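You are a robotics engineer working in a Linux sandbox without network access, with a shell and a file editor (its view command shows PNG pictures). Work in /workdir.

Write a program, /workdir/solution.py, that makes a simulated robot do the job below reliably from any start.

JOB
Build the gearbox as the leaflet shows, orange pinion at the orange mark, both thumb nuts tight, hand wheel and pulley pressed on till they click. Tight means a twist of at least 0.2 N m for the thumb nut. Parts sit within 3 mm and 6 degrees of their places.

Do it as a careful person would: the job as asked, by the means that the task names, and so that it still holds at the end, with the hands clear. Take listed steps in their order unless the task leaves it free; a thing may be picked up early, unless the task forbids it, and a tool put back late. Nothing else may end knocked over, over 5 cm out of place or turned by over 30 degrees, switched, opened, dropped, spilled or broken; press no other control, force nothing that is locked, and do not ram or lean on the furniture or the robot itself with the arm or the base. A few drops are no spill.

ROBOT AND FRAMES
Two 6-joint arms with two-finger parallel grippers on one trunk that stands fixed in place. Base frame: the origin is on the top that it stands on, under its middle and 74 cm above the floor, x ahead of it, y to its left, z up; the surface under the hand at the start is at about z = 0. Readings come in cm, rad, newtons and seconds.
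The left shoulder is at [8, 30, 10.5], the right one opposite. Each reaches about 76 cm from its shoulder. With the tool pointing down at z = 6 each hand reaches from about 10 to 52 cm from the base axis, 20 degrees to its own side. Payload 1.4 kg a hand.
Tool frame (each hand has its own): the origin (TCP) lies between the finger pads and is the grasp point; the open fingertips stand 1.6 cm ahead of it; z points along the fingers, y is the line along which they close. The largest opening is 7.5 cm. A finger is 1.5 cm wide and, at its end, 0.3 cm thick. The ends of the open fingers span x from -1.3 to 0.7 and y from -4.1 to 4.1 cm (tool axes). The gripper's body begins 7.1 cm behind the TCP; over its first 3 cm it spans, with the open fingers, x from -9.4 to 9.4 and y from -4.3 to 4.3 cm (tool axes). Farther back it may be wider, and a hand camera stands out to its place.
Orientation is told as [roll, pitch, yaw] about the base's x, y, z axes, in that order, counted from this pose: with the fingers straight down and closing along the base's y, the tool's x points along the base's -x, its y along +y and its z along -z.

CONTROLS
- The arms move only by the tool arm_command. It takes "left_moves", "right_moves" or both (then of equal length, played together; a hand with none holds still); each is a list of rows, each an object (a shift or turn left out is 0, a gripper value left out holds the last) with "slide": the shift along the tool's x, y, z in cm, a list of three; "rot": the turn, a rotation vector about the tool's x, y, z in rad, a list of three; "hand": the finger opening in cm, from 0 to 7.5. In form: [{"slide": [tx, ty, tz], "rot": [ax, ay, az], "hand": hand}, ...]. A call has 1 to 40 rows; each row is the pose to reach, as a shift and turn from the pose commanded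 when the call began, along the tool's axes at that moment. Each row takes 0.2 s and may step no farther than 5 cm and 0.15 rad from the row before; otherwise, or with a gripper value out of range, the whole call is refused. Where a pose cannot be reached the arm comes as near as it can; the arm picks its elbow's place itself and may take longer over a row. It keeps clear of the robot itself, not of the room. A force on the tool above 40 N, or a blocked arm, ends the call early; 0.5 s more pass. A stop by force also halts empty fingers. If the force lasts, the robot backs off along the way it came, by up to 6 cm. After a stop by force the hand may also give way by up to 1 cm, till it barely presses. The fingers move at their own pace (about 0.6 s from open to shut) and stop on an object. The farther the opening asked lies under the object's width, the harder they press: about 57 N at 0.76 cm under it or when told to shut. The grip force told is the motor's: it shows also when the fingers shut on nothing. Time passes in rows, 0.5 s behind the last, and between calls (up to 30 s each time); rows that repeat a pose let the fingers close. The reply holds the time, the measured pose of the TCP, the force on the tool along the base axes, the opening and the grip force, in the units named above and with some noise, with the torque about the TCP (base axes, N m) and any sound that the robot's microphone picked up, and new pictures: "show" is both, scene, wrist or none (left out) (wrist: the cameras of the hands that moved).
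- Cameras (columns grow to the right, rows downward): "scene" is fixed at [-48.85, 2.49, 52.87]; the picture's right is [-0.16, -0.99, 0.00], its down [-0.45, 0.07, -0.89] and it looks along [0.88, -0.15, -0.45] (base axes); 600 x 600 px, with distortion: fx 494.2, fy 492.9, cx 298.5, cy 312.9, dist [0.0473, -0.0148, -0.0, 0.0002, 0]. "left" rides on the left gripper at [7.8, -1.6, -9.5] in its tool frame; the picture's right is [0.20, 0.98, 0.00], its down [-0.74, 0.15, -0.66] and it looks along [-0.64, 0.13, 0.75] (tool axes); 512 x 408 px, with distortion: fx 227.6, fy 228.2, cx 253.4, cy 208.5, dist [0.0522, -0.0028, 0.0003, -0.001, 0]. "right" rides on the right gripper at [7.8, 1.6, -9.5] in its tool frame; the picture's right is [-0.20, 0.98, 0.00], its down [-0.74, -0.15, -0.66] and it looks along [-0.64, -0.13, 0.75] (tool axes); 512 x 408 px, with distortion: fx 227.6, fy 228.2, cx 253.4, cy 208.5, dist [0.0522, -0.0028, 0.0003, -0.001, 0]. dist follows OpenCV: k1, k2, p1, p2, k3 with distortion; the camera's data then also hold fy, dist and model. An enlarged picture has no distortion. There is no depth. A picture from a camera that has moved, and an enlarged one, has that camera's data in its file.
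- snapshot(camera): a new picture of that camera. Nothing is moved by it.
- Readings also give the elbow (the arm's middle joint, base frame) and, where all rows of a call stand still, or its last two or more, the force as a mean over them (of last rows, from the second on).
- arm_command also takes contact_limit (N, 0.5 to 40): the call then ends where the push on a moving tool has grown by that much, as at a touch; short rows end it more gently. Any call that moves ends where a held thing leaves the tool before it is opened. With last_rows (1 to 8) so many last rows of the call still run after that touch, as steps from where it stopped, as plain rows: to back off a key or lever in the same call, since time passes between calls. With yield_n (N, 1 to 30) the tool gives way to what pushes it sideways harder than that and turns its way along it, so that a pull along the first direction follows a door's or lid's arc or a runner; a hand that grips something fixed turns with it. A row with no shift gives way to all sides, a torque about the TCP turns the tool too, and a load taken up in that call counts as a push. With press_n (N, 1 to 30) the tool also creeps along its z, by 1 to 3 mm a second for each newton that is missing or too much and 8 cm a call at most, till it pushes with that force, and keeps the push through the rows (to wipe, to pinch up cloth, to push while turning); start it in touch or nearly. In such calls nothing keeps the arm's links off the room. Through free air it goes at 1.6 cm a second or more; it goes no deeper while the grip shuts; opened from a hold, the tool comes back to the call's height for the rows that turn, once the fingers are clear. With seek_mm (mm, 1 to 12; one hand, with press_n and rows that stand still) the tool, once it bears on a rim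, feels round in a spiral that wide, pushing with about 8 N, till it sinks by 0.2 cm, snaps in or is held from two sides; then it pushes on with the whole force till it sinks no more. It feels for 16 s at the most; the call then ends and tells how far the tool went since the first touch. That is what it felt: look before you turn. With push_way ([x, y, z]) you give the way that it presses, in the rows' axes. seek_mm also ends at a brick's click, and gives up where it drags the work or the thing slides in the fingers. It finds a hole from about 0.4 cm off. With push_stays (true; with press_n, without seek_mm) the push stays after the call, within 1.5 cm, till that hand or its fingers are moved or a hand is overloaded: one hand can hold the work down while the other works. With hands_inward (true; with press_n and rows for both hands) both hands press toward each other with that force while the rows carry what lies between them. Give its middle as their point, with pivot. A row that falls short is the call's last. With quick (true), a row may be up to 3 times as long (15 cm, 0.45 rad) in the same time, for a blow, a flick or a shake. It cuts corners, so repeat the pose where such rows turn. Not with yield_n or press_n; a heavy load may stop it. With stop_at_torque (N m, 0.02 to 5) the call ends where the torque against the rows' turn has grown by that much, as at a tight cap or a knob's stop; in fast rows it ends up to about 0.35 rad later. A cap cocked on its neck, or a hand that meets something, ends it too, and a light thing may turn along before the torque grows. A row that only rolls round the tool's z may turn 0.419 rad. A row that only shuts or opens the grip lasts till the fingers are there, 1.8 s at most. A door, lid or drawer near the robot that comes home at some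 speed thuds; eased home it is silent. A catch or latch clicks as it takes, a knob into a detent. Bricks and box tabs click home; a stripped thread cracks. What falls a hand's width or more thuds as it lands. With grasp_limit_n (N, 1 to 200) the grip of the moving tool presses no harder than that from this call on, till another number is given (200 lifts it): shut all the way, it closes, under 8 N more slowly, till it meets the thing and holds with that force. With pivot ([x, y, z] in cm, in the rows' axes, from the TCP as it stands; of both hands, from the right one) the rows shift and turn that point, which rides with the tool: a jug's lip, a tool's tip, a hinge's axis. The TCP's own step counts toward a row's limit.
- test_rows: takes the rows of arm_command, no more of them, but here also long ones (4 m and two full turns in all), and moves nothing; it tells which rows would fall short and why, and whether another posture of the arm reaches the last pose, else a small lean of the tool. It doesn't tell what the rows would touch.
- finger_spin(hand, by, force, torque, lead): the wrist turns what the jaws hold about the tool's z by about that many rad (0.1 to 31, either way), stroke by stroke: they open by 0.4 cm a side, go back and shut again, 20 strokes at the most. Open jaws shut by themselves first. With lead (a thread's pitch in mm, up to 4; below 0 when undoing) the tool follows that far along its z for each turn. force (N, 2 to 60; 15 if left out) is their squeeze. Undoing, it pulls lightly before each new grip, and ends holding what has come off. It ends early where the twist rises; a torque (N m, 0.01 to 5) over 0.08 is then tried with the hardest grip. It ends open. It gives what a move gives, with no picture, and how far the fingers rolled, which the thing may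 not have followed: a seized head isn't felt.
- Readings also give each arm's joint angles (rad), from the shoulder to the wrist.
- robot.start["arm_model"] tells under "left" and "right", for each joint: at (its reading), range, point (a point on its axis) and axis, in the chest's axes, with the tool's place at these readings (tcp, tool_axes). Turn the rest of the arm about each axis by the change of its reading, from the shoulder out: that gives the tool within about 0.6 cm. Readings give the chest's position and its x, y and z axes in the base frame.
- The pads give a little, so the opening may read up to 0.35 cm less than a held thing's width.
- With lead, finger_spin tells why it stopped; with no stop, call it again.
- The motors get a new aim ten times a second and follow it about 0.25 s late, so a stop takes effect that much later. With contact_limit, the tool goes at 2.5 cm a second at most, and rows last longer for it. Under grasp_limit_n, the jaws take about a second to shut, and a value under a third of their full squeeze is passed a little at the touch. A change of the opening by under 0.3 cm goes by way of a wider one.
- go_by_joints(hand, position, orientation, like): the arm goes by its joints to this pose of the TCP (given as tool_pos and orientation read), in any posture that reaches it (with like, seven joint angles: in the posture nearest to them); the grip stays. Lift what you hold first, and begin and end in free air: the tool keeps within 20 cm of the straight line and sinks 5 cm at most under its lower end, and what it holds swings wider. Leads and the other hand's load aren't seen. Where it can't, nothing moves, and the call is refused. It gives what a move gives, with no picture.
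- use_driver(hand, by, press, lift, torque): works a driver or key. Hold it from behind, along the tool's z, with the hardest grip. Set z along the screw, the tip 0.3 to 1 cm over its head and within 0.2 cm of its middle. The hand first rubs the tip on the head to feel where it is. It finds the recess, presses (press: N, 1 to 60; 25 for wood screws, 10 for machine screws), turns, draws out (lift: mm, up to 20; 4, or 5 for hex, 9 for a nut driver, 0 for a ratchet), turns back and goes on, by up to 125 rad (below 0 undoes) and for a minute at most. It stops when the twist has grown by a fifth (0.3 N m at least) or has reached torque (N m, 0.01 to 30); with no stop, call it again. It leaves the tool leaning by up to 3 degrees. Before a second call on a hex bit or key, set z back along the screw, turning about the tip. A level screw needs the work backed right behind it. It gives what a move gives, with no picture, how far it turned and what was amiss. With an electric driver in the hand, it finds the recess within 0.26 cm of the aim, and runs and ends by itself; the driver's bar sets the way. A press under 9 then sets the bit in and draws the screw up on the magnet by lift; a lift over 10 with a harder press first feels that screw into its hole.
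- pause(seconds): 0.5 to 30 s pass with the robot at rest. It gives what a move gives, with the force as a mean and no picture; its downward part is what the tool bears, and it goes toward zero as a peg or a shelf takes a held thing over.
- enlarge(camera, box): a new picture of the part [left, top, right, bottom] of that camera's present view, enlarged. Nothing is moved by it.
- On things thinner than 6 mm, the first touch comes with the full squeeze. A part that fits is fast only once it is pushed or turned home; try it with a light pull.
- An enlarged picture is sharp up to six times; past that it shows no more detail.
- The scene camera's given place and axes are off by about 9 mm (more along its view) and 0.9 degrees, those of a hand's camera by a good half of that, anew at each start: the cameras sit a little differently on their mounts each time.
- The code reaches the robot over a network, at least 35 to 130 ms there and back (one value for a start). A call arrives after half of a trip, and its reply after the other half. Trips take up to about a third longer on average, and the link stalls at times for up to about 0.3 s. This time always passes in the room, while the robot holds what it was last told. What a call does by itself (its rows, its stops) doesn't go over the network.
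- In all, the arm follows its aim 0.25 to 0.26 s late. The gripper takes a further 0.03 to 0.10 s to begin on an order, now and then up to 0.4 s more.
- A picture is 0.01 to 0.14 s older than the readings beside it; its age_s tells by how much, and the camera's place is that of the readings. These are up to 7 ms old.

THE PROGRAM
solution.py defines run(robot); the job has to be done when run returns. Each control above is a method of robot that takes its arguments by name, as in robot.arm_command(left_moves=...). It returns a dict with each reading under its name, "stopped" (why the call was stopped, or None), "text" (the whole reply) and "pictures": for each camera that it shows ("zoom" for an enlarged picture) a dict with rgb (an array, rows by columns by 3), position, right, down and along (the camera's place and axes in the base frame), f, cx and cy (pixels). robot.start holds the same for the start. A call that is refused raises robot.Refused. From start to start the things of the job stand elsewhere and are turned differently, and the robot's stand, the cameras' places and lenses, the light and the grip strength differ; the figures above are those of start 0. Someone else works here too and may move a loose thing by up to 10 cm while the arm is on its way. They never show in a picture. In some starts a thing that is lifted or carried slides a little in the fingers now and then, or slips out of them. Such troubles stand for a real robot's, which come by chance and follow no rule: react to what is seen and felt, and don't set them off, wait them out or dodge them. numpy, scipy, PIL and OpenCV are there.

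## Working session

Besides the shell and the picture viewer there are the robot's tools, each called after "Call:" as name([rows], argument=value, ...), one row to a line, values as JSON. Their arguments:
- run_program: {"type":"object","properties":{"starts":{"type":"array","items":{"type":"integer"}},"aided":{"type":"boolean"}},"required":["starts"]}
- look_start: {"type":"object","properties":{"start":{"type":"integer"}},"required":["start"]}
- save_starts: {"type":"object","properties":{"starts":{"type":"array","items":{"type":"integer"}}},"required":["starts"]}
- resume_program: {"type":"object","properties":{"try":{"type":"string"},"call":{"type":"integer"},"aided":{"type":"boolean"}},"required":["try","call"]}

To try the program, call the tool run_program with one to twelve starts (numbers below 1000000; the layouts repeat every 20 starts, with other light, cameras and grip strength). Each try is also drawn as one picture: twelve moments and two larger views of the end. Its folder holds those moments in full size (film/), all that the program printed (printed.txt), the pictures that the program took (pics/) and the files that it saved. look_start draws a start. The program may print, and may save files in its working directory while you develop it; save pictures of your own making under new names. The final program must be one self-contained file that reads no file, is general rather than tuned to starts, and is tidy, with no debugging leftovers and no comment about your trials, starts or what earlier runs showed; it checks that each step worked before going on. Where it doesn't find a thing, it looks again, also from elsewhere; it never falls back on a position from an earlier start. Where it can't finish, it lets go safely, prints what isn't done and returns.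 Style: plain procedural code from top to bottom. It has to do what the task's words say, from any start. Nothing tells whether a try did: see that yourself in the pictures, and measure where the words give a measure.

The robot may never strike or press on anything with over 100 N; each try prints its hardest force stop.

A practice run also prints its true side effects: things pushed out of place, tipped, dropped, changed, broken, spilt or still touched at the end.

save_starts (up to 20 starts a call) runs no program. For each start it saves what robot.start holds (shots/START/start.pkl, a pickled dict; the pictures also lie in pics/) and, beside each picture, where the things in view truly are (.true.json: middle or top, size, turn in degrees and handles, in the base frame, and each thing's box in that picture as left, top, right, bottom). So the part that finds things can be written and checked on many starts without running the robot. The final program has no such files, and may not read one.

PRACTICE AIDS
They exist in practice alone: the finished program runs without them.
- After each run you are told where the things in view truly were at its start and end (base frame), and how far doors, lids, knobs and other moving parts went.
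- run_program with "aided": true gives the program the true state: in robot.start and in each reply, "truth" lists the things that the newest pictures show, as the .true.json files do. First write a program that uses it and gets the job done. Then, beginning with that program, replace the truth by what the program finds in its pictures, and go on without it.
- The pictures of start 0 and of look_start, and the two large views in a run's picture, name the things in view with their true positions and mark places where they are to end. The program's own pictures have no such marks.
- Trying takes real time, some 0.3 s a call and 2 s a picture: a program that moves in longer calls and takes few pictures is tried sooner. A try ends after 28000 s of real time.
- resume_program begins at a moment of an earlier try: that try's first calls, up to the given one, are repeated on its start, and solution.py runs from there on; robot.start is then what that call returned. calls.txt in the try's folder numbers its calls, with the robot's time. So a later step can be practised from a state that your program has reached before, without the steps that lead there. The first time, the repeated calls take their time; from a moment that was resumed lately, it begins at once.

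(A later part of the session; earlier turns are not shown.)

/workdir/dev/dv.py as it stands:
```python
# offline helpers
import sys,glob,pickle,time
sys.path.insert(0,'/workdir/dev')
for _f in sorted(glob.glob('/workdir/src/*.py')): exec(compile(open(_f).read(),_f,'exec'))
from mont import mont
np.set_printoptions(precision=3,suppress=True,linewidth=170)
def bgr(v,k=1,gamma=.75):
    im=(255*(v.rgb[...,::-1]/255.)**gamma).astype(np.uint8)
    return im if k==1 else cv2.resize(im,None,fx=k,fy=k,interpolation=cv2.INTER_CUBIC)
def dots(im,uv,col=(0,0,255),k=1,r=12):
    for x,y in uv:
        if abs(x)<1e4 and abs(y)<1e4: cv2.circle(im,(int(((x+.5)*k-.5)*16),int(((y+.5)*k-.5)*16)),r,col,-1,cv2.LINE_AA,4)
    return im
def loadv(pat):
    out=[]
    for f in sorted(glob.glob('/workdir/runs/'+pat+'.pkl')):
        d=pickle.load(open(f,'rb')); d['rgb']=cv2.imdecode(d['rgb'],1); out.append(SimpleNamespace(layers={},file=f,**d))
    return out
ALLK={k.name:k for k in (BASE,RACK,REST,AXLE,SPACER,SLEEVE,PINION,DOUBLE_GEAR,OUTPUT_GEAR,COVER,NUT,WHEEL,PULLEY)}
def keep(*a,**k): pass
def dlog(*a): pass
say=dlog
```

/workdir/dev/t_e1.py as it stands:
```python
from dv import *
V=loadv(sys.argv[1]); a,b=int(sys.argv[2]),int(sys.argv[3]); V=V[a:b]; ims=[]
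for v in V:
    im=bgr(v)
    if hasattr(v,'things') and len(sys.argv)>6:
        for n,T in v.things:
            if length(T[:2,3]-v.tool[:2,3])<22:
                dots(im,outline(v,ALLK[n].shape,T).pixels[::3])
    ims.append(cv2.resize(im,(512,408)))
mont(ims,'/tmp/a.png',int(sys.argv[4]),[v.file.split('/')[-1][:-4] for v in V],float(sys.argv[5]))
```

```bash
cd /workdir; awk '/== axle 3/{f=1} f' runs/031_start119/dlog.txt | grep -v -E "base found|base in doubt|hover" | cut -c1-170 | head -34; echo; awk '/== cover/{f=1} /== thumb nut 1/{f=0} f' runs/031_start100/dlog.txt | grep -v -E "base found|base in doubt|hover" | cut -c1-170 | head -44; echo; tail -8 runs/031_start113/dlog.txt | cut -c1-170; cd dev; python3 t_e1.py '031_start119/v/*stand_axle*' 4 12 4 0.75 1
```

```text
[121 209s] == axle 3 cpu 24
[121 209s] pick axle left cost 1.1 lean 12 [43.68 57.61  0.49]
[123 213s]   rack found 0.53/192 moved mm [-0.4   0.45  0.85]
[123 213s]   stand axle found 0.79/76 match 1.00 moved mm [0.16 0.23 0.  ] z 0.57
[126 217s]   rack found 0.55/166 moved mm [ 0.43  1.12 -0.23]
[126 217s]   stand axle found 0.72/74 match 1.00 moved mm [0.1  0.62 0.01] z 0.55
[128 220s]   at grip, off mm [-0.02 -0.18  0.57] F [-0.8, -1.8, 2.4]
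[129 221s]   shut: gap 0.69 grip N 49.8
[132 226s]   held axle found 0.88/49 wide 0.82 moved mm [ 0.98 -0.15 -0.59] wide [0.41 0.03 0.79] [-0.17  1.48] gap 0.69
[135 230s]   held axle found 0.75/51 wide 0.78 moved mm [ 1.18 -0.11 -0.62] wide [0.34 0.11 1.38] [-0.44  2.53] gap 0.69
[137 234s]   entered mm [ 0.23  0.18 -8.38] F [0.2, -0.7, 2.4]
[138 236s]   entered mm [  0.3    0.13 -14.1 ] F [1.0, -0.6, 3.7]
[139 237s]   home mm [ 0.3   0.21 -0.2 ] F [1.5, 0.7, 6.4]
[143 241s]   seated axle 3 found 0.93/90 off mm [-0.07 -0.08 -0.59]
[143 241s] == axle 4 cpu 26
[143 241s] pick axle left cost 1.6 lean 18 [43.88 61.36  0.57]
[145 244s]   rack found 0.19/142 moved mm [ 1.25 -2.87 -0.06]
[147 246s]   rack found 0.28/131 moved mm [  0.52 -24.7   -0.56]
[147 246s] ! axle 4: the axle rack is not where it was
[151 250s] rack [(1.53, array([43.66, 54.77]), 100), (0.4, array([ 5.19, 22.71]), 105)]
[151 250s] pick axle left cost 1.2 lean 12 [42.72 60.09  0.4 ]
[153 253s]   rack found 0.08/131 moved mm [-5.26 24.93  0.23]
[155 255s]   rack found 0.15/164 moved mm [-8.2  26.65  0.33]
[155 255s] ! axle 4: the axle rack is not where it was
[160 260s] rack [(1.76, array([43.3 , 52.58]), 88), (0.4, array([ 3.92, 21.77]), 88)]
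[160 260s] pick axle left cost 1.1 lean 12 [43.54 57.97  0.4 ]
[162 263s]   rack found 0.47/144 moved mm [ 1.63 -1.74  0.12]
[162 263s]   stand axle found 0.05/91 match 1.00 moved mm [-2.1  -1.48 -0.16] z 0.41
[164 264s]   rack found 0.49/150 moved mm [-0.16 -0.31  0.31]
[164 264s]   stand axle found 0.18/90 match 1.00 moved mm [-3.02 -1.56 -0.22] z 0.45
[164 264s] ! axle 4: the axle is not where it was
[205 321s]   explored [[ 99.73 -21.87   2.51 -12.81   0.37 -89.69]
 [ 91.25 -23.07  25.43 -23.17   3.1  -34.59]
 [ 82.98 -10.67   7.97 -32.82   6.04  32.34]

[419 753s] == cover cpu 71
[419 753s] pick cover right cost 0.2 lean 0 [40.84 -6.05  1.6 ]
[421 759s]   stand cover found 0.97/136 match 1.00 moved mm [-31.31  35.8   -6.65] z 0.93
[424 763s]   stand cover found 0.95/167 match 1.00 moved mm [-1.26  1.67 -0.93] z 0.84
[426 766s]   at grip, off mm [0.75 0.39 1.65] F [-0.2, 1.1, 2.8]
[427 768s]   shut: gap 4.94 grip N 57.5
[429 772s]    !! ['stopped in row 9 (right hand): the held thing left the tool; the commanded pose is now the measured one']
[429 772s] ! cover: the hand was stopped: stopped in row 9 (right hand): the held thing left the tool; the commanded pose is now the measured one
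[432 775s] pick cover right cost 1.8 lean 24 [37.3 -6.6  0. ]
[434 778s]   stand cover found 0.07/168 match 1.00 moved mm [ 25.39 -10.23   5.26] z 0.53
[436 779s]   stand cover found 0.10/125 match 1.00 moved mm [ 1.33 37.97 -3.14] z -0.31
[436 779s] ! cover: the cover is not where it was
[441 787s] cover 0.80 [43.8 -8.8] 130.0
[441 787s] pick cover right cost 1.8 lean 24 [43.8 -8.8  0. ]
[443 790s]   stand cover found 0.91/144 match 1.00 moved mm [-29.97  30.67   7.58] z 0.76
[444 793s]   arrive off mm [-2.08 -2.67 -6.17]
[447 795s]   stand cover found 0.84/180 match 1.00 moved mm [-0.1  -0.38  0.78] z 0.84
[449 799s]   at grip, off mm [-0.02 -0.48 -1.08] F [1.6, -0.5, 1.6]
[450 801s]   shut: gap 4.91 grip N 57.0
[452 805s]    !! ['stopped in row 10 (right hand): the held thing left the tool; the commanded pose is now the measured one']
[452 805s] ! cover: the hand was stopped: stopped in row 10 (right hand): the held thing left the tool; the commanded pose is now the measured one
[455 808s]   daring 1
[455 808s]   daring 2
[455 808s] ! cover: no hand can bring a cover to its place
[459 819s] cover 0.80 [ 42.03 -13.03] 110.0
[459 819s]   daring 1
[459 819s]   daring 2
[459 819s] ! cover: no hand can bring a cover to its place
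[463 830s] cover 0.81 [ 41.86 -12.56] 110.0
[463 830s] pick cover right cost 9.9 lean 43 [ 41.86 -12.56   0.  ]
[465 835s]   stand cover found 0.78/140 match 1.00 moved mm [-16.79  53.59   9.37] z 0.94
[465 835s] ! cover: a pose is out of reach
[468 840s] pick cover right cost 2.2 lean 0 [40.18 -7.2   0.94]
[471 848s]   stand cover found 0.99/168 match 1.00 moved mm [-0.16 -0.87 -1.01] z 0.84
[474 852s]   stand cover found 0.99/165 match 1.00 moved mm [ 0.1  -0.19 -0.3 ] z 0.81
[476 855s]   near grip, off mm [-0.95  1.12  1.46] F [-0.8, -2.0, 2.5]
[477 857s]   at grip, off mm [-0.35  0.17 -0.46] F [-0.4, 0.4, 1.5]
[478 858s]   shut: gap 4.90 grip N 56.8
[481 864s]   held cover found 0.97/150 wide 0.97 moved mm [-0.58  0.11 -0.14] wide [-0.39  0.1  -0.13] [ 0.34 -0.02] gap 4.9
[484 868s]   held cover found 1.00/150 wide 1.00 moved mm [-0.51  0.1  -0.15] wide [-0.36  0.1  -0.14] [ 0.1  -0.03] gap 4.9
[488 877s]   entered mm [ 0.21  0.21 -0.96] F [4.4, 1.6, 10.6]
[492 880s]   held cover found 1.00/150 wide 1.00 moved mm [-0.32  0.09 -0.1 ] wide [-0.3   0.08 -0.04] [ 0.08 -0.04] gap 4.9
[496 889s]   entered mm [ 1.8   0.18 -7.36] F [0.6, -1.1, 2.0]
[497 891s]   home mm [ 1.21 -0.    6.36] F [2.3, 0.4, 8.5]

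[1044 1788s]   hover miss mm [0.75 0.71 4.46] tilt [ 0.15 -0.21]
[1045 1790s]   hover miss mm [ 0.29 -0.09  5.66] tilt [-0.04  0.11]
[1046 1793s]   entered mm [-0.11 -0.4  -8.17] F [0.4, -1.8, 3.1]
[1047 1794s]    !! ['heard: snap']
[1047 1794s]   press mm [ 0.   -0.28 -0.07] F [-0.6, -0.9, 5.6] snap
[1051 1797s]   base found 0.86/177 moved mm [-1.31 -0.06 -0.05] turned 0.16
[1051 1797s]   seated hand wheel found 0.87/104 off mm [0.14 0.16 0.14]
[1052 1800s] cpu 98
```

View /tmp/a.png

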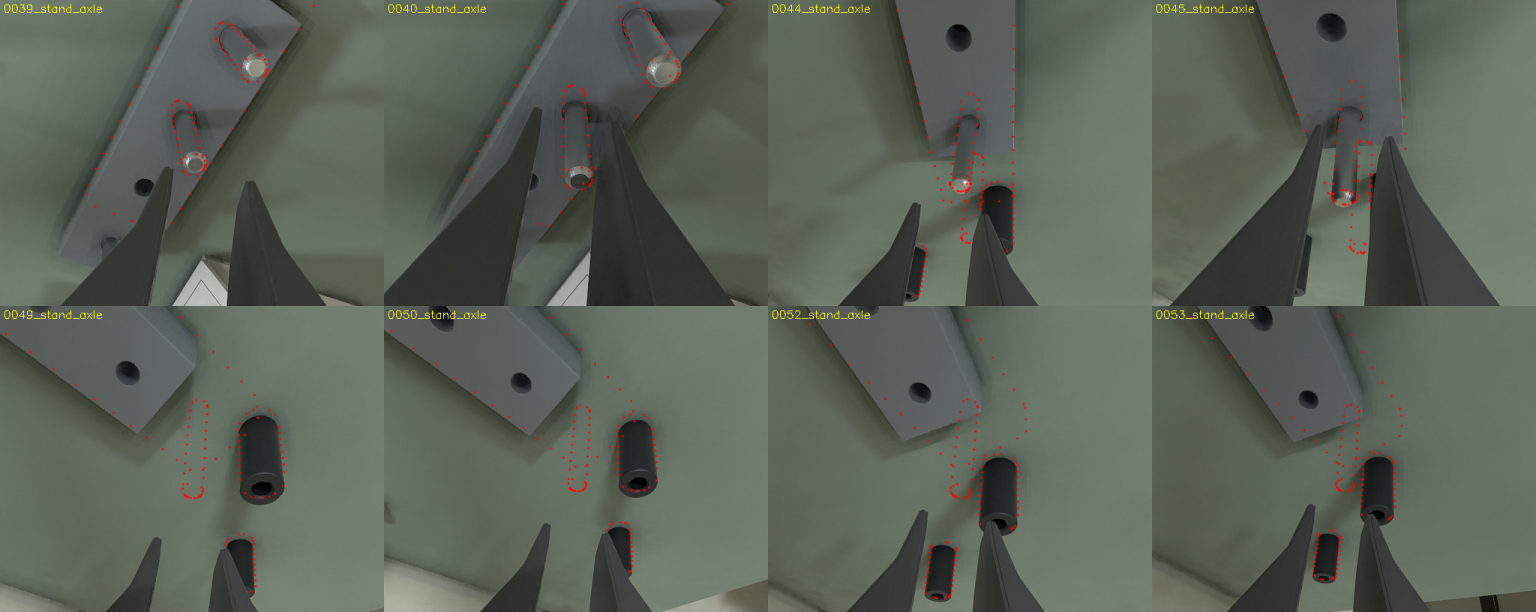

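```bash
cd /workdir; wc -l src/*.py; cat src/80_building.py
```

```text
   148 src/10_geometry.py
   137 src/20_shapes.py
   191 src/30_vision.py
   198 src/40_arms.py
   274 src/50_room.py
   146 src/60_calibration.py
   258 src/65_finding.py
   118 src/68_survey.py
   294 src/70_handling.py
   451 src/80_building.py
  2215 total


# ------------------------------------------------------------------------------------- building
# A seat is a part's place on the base: x along the base, z of its foot, and the z of the mouth,
# where its foot first meets the hole or the post that takes it.

RELAY_COST = 3.0
NUT_START = 6.7


def make_seat(kind, x, z, mouth, label):
    return SimpleNamespace(kind=kind, x=x, z=z, mouth=mouth, label=label, thing=None, home=False, done=False)


def leaflet_steps():
    first, second, third, fourth = AXLE_X
    return ([make_seat(AXLE, x, 0.4, BUSHING_TOP, "axle %d" % (k + 1)) for k, x in enumerate(AXLE_X)]
            + [make_seat(SPACER, third, 1.8, AXLE_TOP, "spacer on axle 3"),
               make_seat(SPACER, fourth, 1.8, AXLE_TOP, "lower spacer on axle 4"),
               make_seat(SPACER, fourth, 3.0, AXLE_TOP, "upper spacer on axle 4"),
               make_seat(PINION, first, 1.8, AXLE_TOP, "pinion"),
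               make_seat(DOUBLE_GEAR, second, 1.8, AXLE_TOP, "double gear on axle 2"),
               make_seat(DOUBLE_GEAR, third, 3.0, AXLE_TOP, "double gear on axle 3"),
               make_seat(SPACER, second, 4.2, AXLE_TOP, "spacer on axle 2"),
               make_seat(OUTPUT_GEAR, fourth, 4.2, AXLE_TOP, "output gear")]
            + [make_seat(SLEEVE, x, PLATE_TOP, STUD_TOP, "sleeve %d" % (k + 1)) for k, x in enumerate(STUD_X)]
            + [make_seat(COVER, 0.0, COVER_FOOT, STUD_TOP, "cover")]
            + [make_seat(NUT, x, COVER_TOP, STUD_TOP, "thumb nut %d" % (k + 1)) for k, x in enumerate(STUD_X)]
            + [make_seat(PULLEY, fourth, 6.2, STUD_TOP, "pulley"), make_seat(WHEEL, first, 6.2, STUD_TOP, "hand wheel")])


def seat_pose(seat, z=None):
    return world.base.pose @ pose((seat.x, 0, seat.z if z is None else z))


def let_go_height(seat):
    """How far over its seat a part is let go. A sleeve in a tight spot slides down the rest of its stud."""
    return NUT_START - seat.z if seat.kind is NUT else 1.3 * world.daring * (seat.kind is SLEEVE)


def seat_station(seat):
    z = seat.z + let_go_height(seat)
    return station(seat.kind, seat_pose(seat, z), seat.mouth + 0.6 - z)


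def best_pick(seat):
    """The best way to pick up a part for the seat, and where to set it down if another grip or arm suits the seat much better."""
    pairs = sorted(((arm, thing) for arm in world.arms for thing in things_of(seat.kind, "loose")),
                   key=lambda pair: abs(length((pair[1].pose - pair[0].stand)[:2, 3]) - 30))
    best, goal, relay = SimpleNamespace(cost=np.inf, tool=None), seat_station(seat), None
    for arm, thing in pairs:
        plan = best_grip(arm, thing, [station(thing.kind, thing.pose), goal], best.cost)
        best = best if plan.tool is None else plan
    for taker in world.arms if best.cost > RELAY_COST else ():
        last = best_grip(taker, pairs[0][1], [goal], best.cost - RELAY_COST)
        for giver, thing in pairs if last.tool is not None else ():
            first = best_grip(giver, thing, [station(thing.kind, thing.pose)], best.cost - RELAY_COST - last.cost)
            for stop in resting_places(thing, (giver, taker)) if first.tool is not None else ():
                cost = RELAY_COST + first.cost + last.cost + sum(
                    stop.weight * best_posture(plan.arm, thing, plan.grip, stop)[0] for plan in (first, last))
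                if cost < best.cost:
                    best, relay = SimpleNamespace(**{**vars(first), "cost": cost}), stop
    return best, relay


def fetch(seat):
    """Picks up a part for the seat. Gives the arm that holds it."""
    for _ in range(3):
        if things_of(seat.kind, "lost"):
            search(things_of(seat.kind, "lost"), 5 if things_of(seat.kind, "loose") else 40)
        if not things_of(seat.kind, "loose"):
            raise GiveUp("the " + seat.kind.name + " is nowhere to be seen")
        plan, relay = best_pick(seat)
        while plan.tool is None and world.daring < 2:
            world.daring += 1
            dlog("  daring", world.daring)  #D
            plan, relay = best_pick(seat)
        if plan.tool is None:
            world.daring = 0
            for thing in things_of(seat.kind, "loose"):
                note_mistake(thing.holder or thing)
            raise Trouble("no hand can bring a " + seat.kind.name + " to its place")
        pick(plan)
        if relay is None:
            return plan.arm
        put_down(plan.arm, [relay])
    raise Trouble("the " + seat.kind.name + " was handed about in vain")


def measure_base(view, search=0.5):
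    """Notes the base's pose as this picture shows it. Raises Trouble if it is not there."""
    held = [(view.arm.held.kind.shape, view.tool @ view.arm.grip)] if view.arm.held else []
    result = base_in_view(view, level(world.base.pose), (0.004, 0.004, 0.01, 0.3, 0.3, 0.08), search, held)
    if result is None:
        world.base.state = "lost"
        raise Trouble("the base is not where it was")
    if result.found > 0.35:
        move_with(world.base, result.pose)


def look_at_seat(arm, seat, search=0.5):
    """Measures the held part and its seat in one picture. Gives the pose of the seat's mouth."""
    points = np.vstack([carry(foot_now(arm), seat.kind.hull), [seat_pose(seat, z)[:3, 3] for z in (seat.mouth, PLATE_TOP)]])
    view = look(arm, points, 1.8 + 2 * search)
    keep(view, "seat " + seat.label, base=world.base.pose, grip=arm.grip, kind=seat.kind.name, x=seat.x, things=[(t.kind.name, t.pose) for t in standing_things()])  #D
    measure_held(arm, view)
    if seat.kind is not COVER or search > 0.5:
        measure_base(view, search)
    mouth = seat_pose(seat, seat.mouth)
    if seat.mouth == AXLE_TOP:
        axles = [thing for thing in things_of(AXLE, "built") if length((thing.pose - mouth)[:2, 3]) < 1]
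        others = occluders(axles, mouth[:3, 3]) + [(seat.kind.shape, view.tool @ arm.grip)]
        result = fit(view, AXLE.shape, seat_pose(seat, 0.4), (0.012, 0.012, 1e-3, 0.03, 0.03, 0.03), 0.15, others)
        dlog("  axle found %.2f/%d" % (result.found, result.points), "tip off mm", (carry(result.pose, (0, 0, 5.6)) - mouth[:3, 3]) * 10)  #D
        if result.found > 0.3:
            mouth[:3, 3] = carry(result.pose, (0, 0, AXLE.height))
    return mouth


def height_over(arm, seat):
    return (foot_now(arm) - seat_pose(seat))[2, 3]


def sinks(arm, mouth, depth):
    """Lowers the held part gently to a depth below the mouth. Tells whether it has gone there."""
    slide_to(arm, over(arm, mouth, -depth), 0.16, touching=True)
    dlog("  entered mm", (foot_now(arm) - mouth)[:3, 3] * 10, "F", world.last[arm.side + "_wrist_force"])  #D
    return (foot_now(arm) - mouth)[2, 3] < 0.4 - depth


def enter(arm, seat):
    """Steers the held part over its seat and lowers it till its hole or its post has taken it."""
    stop = seat_station(seat)
    _, tool = best_posture(arm, arm.held, arm.grip, stop)
    if tool is None:
        put_down(arm, resting_places(arm.held, [arm]))
        raise Trouble("the seat is out of reach with this grip")
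    world.attempted = (arm, tool)
    lookout = tool
    if seat.kind is COVER:
        lookout = min((tool @ pose((0, y, 0)) for y in (-6, 6)), key=lambda T: abs(length((T - arm.stand)[:2, 3]) - 30))
    travel(arm, raised(arm, lookout, tool[2, 3] + stop.rise + 2.2))
    mouth = look_at_seat(arm, seat, 1.0)
    arrive(arm, raised(arm, over(arm, mouth, 0.9, tool), 0))
    for nearer, aside in ((0, 0), (0.13, 0), (-0.13, 0), (0, 0.12), (0, -0.12), (0.26, 0), (-0.26, 0)):
        settle(arm, over(arm, mouth, 0.5))
        mouth = look_at_seat(arm, seat)
        toward = (tool_now(arm) @ camera_in_tool(arm) - mouth)[:3, 3] * (1, 1, 0)
        toward /= length(toward)
        aim = shifted(mouth, nearer * toward + aside * np.cross((0, 0, 1), toward))
        for _ in range(3):
            miss = foot_now(arm) - aim
            dlog("  hover miss mm", miss[:3, 3] * 10, "tilt", miss[:2, 2] / DEG)  #D
            if length(miss[:2, 3]) < 0.06 and length(miss[:2, 2]) < 1.5 * DEG:
                break
            settle(arm, over(arm, aim, 0.5))
        if all(sinks(arm, aim, depth) for depth in ((0.85, 1.4) if seat.kind is AXLE else (0.85,))):
            return
        keep(look(arm, [mouth[:3, 3]], 4), "blocked")  #D
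        slide_to(arm, over(arm, aim, 0.7), 0.5)
    if world.failures and seat.kind is not AXLE:
        put_down(arm, resting_places(arm.held, [arm]))
    raise Trouble("the " + seat.kind.name + " does not go in")


def push_down(arm, seat):
    """Lowers the held part by stages till it sticks or sits. Gives its height over the seat."""
    goal, lowest = np.inf, let_go_height(seat) - 0.35
    while goal > lowest and height_over(arm, seat) < goal + 0.5:
        goal = max(lowest, min(goal, height_over(arm, seat)) - 1.4)
        slide_to(arm, over(arm, seat_pose(seat), goal), 0.3, touching=True)
    dlog("  home mm", (foot_now(arm) - seat_pose(seat))[:3, 3] * 10, "F", world.last[arm.side + "_wrist_force"])  #D
    return height_over(arm, seat)


def work_home(arm, seat):
    """Pushes the held part down to its seat. Where it sticks it is wiggled, and the cover is also lifted off the axles' tips."""
    height = push_down(arm, seat)
    twist, bounce, sizes = (0, 0.8, np.linspace(1.2, 2.2, 6)) if seat.kind is COVER else (0.14, 0, (1.0, 1.3, 1.6))
    for count, size in enumerate(sizes):
        if height < let_go_height(seat) + 0.22:
            return
        middle = over(arm, seat_pose(seat), height - 0.45) @ arm.grip
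        poses = [middle @ upright(*carry(upright(0, 0, bounce * (a < 4), a + 2.4 * count), (0.12 * size, 0, 0)), twist * size * np.sin(a / 2))
                 for a in np.linspace(0, 4 * np.pi, 21)]
        path = [joints_for(arm, T @ inverse(arm.grip), -0.05) for T in poses + [middle]]
        if all(joints is not None for joints in path):
            unstopped(follow(arm, path, touching=True))
        height = push_down(arm, seat)


def press_on(arm, seat):
    """Presses the held wheel or pulley down till it clicks."""
    home = over(arm, seat_pose(seat), 0)
    for beyond in np.arange(0.3, 1.9, 0.25):
        path = [joints_for(arm, shifted(home, (0, 0, -depth)), -0.05) for depth in (beyond - 0.12, beyond)]
        if any(joints is None for joints in path):
            break
        unstopped(follow(arm, path, touching=True))
        dlog("  press mm", (foot_now(arm) - seat_pose(seat))[:3, 3] * 10, "F", world.last[arm.side + "_wrist_force"], world.heard)  #D
        if "snap" in world.heard or "click" in world.heard:
            seat.home = True
            break


def measure_seated(arm, thing, margin=2.0, search=0.6):
    """Notes how high a part sits on its post. Tells whether the picture shows that."""
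    seat = next(seat for seat in world.seats if seat.thing is thing)
    view = look(arm, np.vstack([carry(thing.pose, thing.kind.hull), seat_pose(seat, PLATE_TOP)[:3, 3]]), margin + 1)
    keep(view, "seated " + seat.label, base=world.base.pose, kind=seat.kind.name, guess=thing.pose, things=[(t.kind.name, t.pose) for t in standing_things()])  #D
    measure_base(view)
    others, play = ([], 0.2) if seat.z > COVER_FOOT else (occluders([thing], thing.pose[:3, 3]), 0.04)
    spin = upright(0, 0, 0, wrap(heading(thing.pose) - heading(world.base.pose)))
    best = best_of(fit_part(view, thing.kind, seat_pose(seat, z) @ spin, (0.01, 0.01, 0.004, play, play, slack), reach, others)
                   for z, slack, reach in ((seat.z, 0.2, 0.2), (seat.z + seated_height(seat), 0.5, search)))
    dlog("  seated", seat.label, "found %.2f/%d" % (best.found, best.points), "off mm", (inverse(seat_pose(seat)) @ best.pose)[:3, 3] * 10)  #D
    if best.found > 0.3:
        thing.pose = best.pose
    return best.found > 0.3 or thing.kind is not SPACER and filled_share(view, thing.kind, thing.pose) > 0.55


def seated_height(seat):
    return (inverse(seat_pose(seat)) @ seat.thing.pose)[2, 3]


def take_hold(seat):
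    """Grips a part that sits on its post."""
    thing, best = seat.thing, SimpleNamespace(cost=np.inf, tool=None)
    for arm in world.arms:
        plan = best_grip(arm, thing, [station(seat.kind, thing.pose, STUD_TOP - seat.z)], best.cost)
        best = best if plan.tool is None else plan
    if best.tool is None:
        raise GiveUp("no hand can get at the " + seat.label)
    reach_for(best, measure_seated)
    shut_on(best.arm, thing)
    return best.arm


def seat_part(arm, seat):
    """Brings the held part home on its post, lets it go and looks whether it sits."""
    with suppress(Trouble):
        if seat.kind in (WHEEL, PULLEY):
            press_on(arm, seat)
        elif seat.kind is not NUT:
            work_home(arm, seat)
    felt = height_over(arm, seat)
    let_go(arm, world.base, max(seat.mouth + 0.6, seat.z + seat.kind.height + 0.8 - seat.kind.low) - seat.z - felt)
    seat.thing.pose = seat_pose(seat, seat.z + max(felt, 0)) @ upright(0, 0, 0, wrap(heading(seat.thing.pose) - heading(world.base.pose)))
    if not measure_seated(arm, seat.thing):
        lift(arm, 1.5)
        if not measure_seated(arm, seat.thing, 2.5, 0.9):
            seat.thing.state, seat.thing.holder, seat.thing, seat.home = "lost", None, None, False
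            raise Trouble("the " + seat.label + " is not on its post")
    if seat.kind not in (WHEEL, PULLEY):
        seat.home = seated_height(seat) < (1.1 if seat.kind is NUT else 0.25) or felt < 0.12
    if not seat.home:
        raise Trouble("the " + seat.label + " is not home")
    if seat.kind is not NUT:
        spin = wrap(heading(seat.thing.pose) - heading(world.base.pose))
        seat.thing.pose = seat_pose(seat) @ upright(0, 0, 0, spin * (seat.kind is not COVER))


# ------------------------------------------------------------------------------------- screwing
# The wrist's torque reading includes the joints' friction, so it is taken against a stroke made
# with open fingers.

STROKE_STEP, FIRM_TWIST, TIGHT_TWIST = 0.1, 0.17, 0.4
LEAD = 0.125 / (2 * np.pi)


def nut_strokes(arm, seat, lean):
    """The longest clockwise run of turns about the nut through which the hand can hold it."""
    grip, runs = grip_of(NUT, lean), [[]]
    hand, columns = hand_balls(arm, opening(NUT, 1.0), False), all_columns([seat.thing])
    for spin in np.arange(4 * np.pi, 0, -STROKE_STEP):
        tool = upright(*seat_pose(seat)[:3, 3], spin) @ inverse(grip)
        low, high = (joints_for(arm, shifted(tool, (0, 0, z)), 0.05) for z in (0.2, 1.5))
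        if low is not None and high is not None and low[2] > -1.0 and room_at(arm, low, hand, columns)[0] > 0.2:
            runs[-1].append(spin)
        elif runs[-1]:
            runs.append([])
    longest = max(runs, key=len)
    spins = longest[max(0, (len(longest) - 31) // 2):][:31]
    worth = len(spins) - (lean / (6 * DEG)) ** 2 - 6 * sum(arm is other for other, _ in world.failures)
    return SimpleNamespace(arm=arm, thing=seat.thing, grip=grip, spins=spins, worth=worth if len(spins) > 6 else -np.inf)


def turn_through(arm, nut, grip, spins, rest):
    """Turns the hand about the nut. Gives the twist that it reads at the end."""
    path = [joints_for(arm, upright(*nut.pose[:3, 3], spin) @ inverse(grip), -0.1) for spin in spins]
    if any(joints is None for joints in path):
        raise Trouble("a pose is out of reach")
    return unstopped(follow(arm, path, rest=rest, touching=arm.held is nut))[arm.side + "_wrist_torque"][2]


def screw_stroke(plan, idle):
    """One stroke with the nut in the fingers, about the axis that they feel. Gives the last turn and the twist there."""
    arm, nut, spins = plan.arm, plan.thing, plan.spins
    settle(arm, upright(*nut.pose[:3, 3], spins[0]) @ inverse(plan.grip))
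    shut_on(arm, nut)
    spin, twist, grip = spins[0], 0.0, pose(arm.grip[:3, 3] * (1, 0, 1), plan.grip[:3, :3])
    nut.pose = tool_now(arm) @ grip
    while spin > spins[-1] + 0.05 and twist < TIGHT_TWIST:
        steps = np.maximum(spin - STROKE_STEP * (np.arange(1, 4) if twist < FIRM_TWIST else np.array([0.7])), spins[-1])
        nut.pose[2, 3] -= LEAD * (spin - steps[-1])
        spin = steps[-1]
        twist = turn_through(arm, nut, grip, steps, 2) - np.interp(spin, *idle)
        world.twists.append(twist); world.drags.append(np.r_[(tool_now(arm) @ grip - nut.pose)[:3, 3] * 10, world.last[arm.side + "_wrist_force"]])  #D
        nut.pose[:2, 3] += 0.5 * (tool_now(arm) @ grip - nut.pose)[:2, 3]
        if not holding(arm):
            raise Trouble("the thumb nut slipped out")
    relax(arm)
    nut.state, arm.held = "built", None
    set_fingers(arm, opening(NUT, 1.0))
    return spin, twist


def screw_down(seat):
    """Turns the nut down its stud, stroke by stroke, till it is tight on the cover."""
    plans = [nut_strokes(arm, seat, lean * DEG) for arm in world.arms for lean in (0, 8, -8, 16, 24)]
    plan = max(plans, key=lambda plan: plan.worth)
    if plan.worth == -np.inf:
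        raise GiveUp("no hand can turn the " + seat.label)
    arm, nut, spins = plan.arm, seat.thing, plan.spins
    plan.tool = upright(*nut.pose[:3, 3], spins[0]) @ inverse(plan.grip)
    dlog("screw", arm.side, len(plan.spins), "lean %.0f" % (np.arccos(-plan.grip[2, 2]) / DEG))  #D
    reach_for(plan, measure_seated)
    idle = [(spins[:mark + 3][-1], turn_through(arm, nut, plan.grip, spins[mark:mark + 3], 2)) for mark in range(1, len(spins), 3)]
    idle, spin, turned_by = np.transpose(idle[::-1]), spins[-1], 0.0
    dlog("  idle", idle[1][::-1])  #D
    while turned_by < 60:
        turn_through(arm, nut, plan.grip, np.linspace(spin, spins[0], int((spins[0] - spin) / 0.125) + 2), 1)
        if not measure_seated(arm, nut, 0.8, 0.4):
            raise Trouble("the " + seat.label + " is not to be seen on its stud")
        world.twists, world.drags = [], []  #D
        spin, twist = screw_stroke(plan, idle)
        turned_by += spins[0] - spin
        dlog("  stroke %.1f" % turned_by, np.array(world.twists), "drag", np.abs(world.drags).max(0), "mean", np.mean(world.drags, 0))  #D
        if twist >= TIGHT_TWIST:
            lift(arm, 2.5)
            if measure_seated(arm, nut) and seated_height(seat) > 0.25:
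                raise Trouble("the " + seat.label + " binds above the cover")
            return
    raise Trouble("the " + seat.label + " does not get tight")


# -------------------------------------------------------------------------------------- the job

def note_dropped(thing, T):
    """Notes that a thing has left the fingers over a place. It is first looked for there."""
    places = [stop.pose for stop in resting_places(thing, world.arms)] if thing.kind in (AXLE, COVER) else []
    near = [place for place in places if length((place - T)[:2, 3]) < 1.5]
    thing.pose, thing.state = near[0] if near else T, "lost" if thing.kind is AXLE and not near else "loose"
    thing.holder = world.rack if thing.kind is AXLE and near else None


def recover():
    """After trouble: notes what has left the fingers, and draws a low hand up."""
    if world.attempted:
        world.failures.append(world.attempted)
    for arm in world.arms:
        relax(arm)
        thing = arm.held
        if thing and thing.holder is world.base:
            thing.state, arm.held = "built", None
        elif thing and not holding(arm):
            note_dropped(thing, level(foot_now(arm)))
            arm.held = None
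        if thing and not arm.held or not arm.held and arm.gap < 3.0 and tool_now(arm)[2, 3] < 9:
            set_fingers(arm, opening(thing.kind, 0.8) if thing else arm.gap + 0.6)
        lowest = moved_balls(tool_now(arm), hand_balls(arm, arm.gap))[:, 2].min()
        if lowest < STUD_TOP + 0.8:
            try:
                lift(arm, STUD_TOP + 1 - lowest)
            except Trouble:
                continue


def build(seat):
    """Does one step of the leaflet, and tries again in another way after trouble."""
    world.failures, world.heard, world.daring = [], "", 0
    for _ in range(9):
        world.attempted = None
        try:
            if world.base.state == "lost" and not search([world.base], 30):
                raise GiveUp("the base is nowhere to be seen")
            if seat.thing is None:
                arm = next((arm for arm in world.arms if arm.held), None) or fetch(seat)
                enter(arm, seat)
                seat.thing, arm.held.holder = arm.held, world.base
                seat_part(arm, seat)
            elif not seat.home:
                seat_part(take_hold(seat), seat)
            if seat.kind is NUT:
                screw_down(seat)
            seat.done = True
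            return
        except (Trouble, world.robot.Refused) as trouble:
            say("!", seat.label + ":", trouble)  #D
            last_trouble = trouble
            recover()
    raise GiveUp(seat.label + ": " + str(last_trouble))


def clear_hands():
    """Sets down what a hand still holds, and draws both arms in."""
    for arm in world.arms:
        for _ in range(3):
            try:
                if arm.held:
                    put_down(arm, resting_places(arm.held, [arm]))
                if tool_now(arm)[2, 3] < 17:
                    swing = max((arm.home[0], arm.q[0]), key=lambda swing: room_at(
                        arm, tucked(arm, swing, 5), hand_balls(arm, arm.gap), all_columns())[0])
                    travel(arm, tucked(arm, swing, 5))
                break
            except (Trouble, world.robot.Refused):
                recover()


def make_thing(kind, T=None, holder=None):
    """A thing is lost, loose, held, built or fixed. Its holder is the base or the rack that it stands in."""
    return SimpleNamespace(kind=kind, pose=np.eye(4) if T is None else T, state="lost", holder=holder, seen=False)


def begin(robot):
    world.robot, world.dice, world.seats = robot, np.random.default_rng(1), leaflet_steps()
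    world.robot = Tap(robot)  #D
    world.arms = [make_arm(side, robot.start) for side in STANDS]
    world.base, world.rack, world.rest, world.cover = (make_thing(kind) for kind in (BASE, RACK, REST, COVER))
    world.things = ([world.base, world.rack, world.rest, world.cover]
                    + [make_thing(AXLE, pose((x, 0, 0.4)), world.rack) for x in RACK_X]
                    + [make_thing(seat.kind) for seat in world.seats if seat.kind in ROUND_PARTS])
    world.boards, world.mistakes, world.failures, world.attempted, world.heard, world.daring = [], [], [], None, "", 0


def run(robot):
    begin(robot)
    try:
        survey() if not resumed(robot) else None  #D
        survey()  #C
        for seat in world.seats:
            if seat.done: continue  #D
            save_state(); dlog("==", seat.label, "cpu %.0f" % time.process_time())  #D
            build(seat)
    except (GiveUp, Trouble, robot.Refused) as trouble:
        print("Stopped:", trouble)
    clear_hands()
    undone = [seat.label for seat in world.seats if not seat.done]
    print("Not done: " + ", ".join(undone) if undone else "The gearbox is built.")
    say("cpu %.0f" % time.process_time())  #D
```

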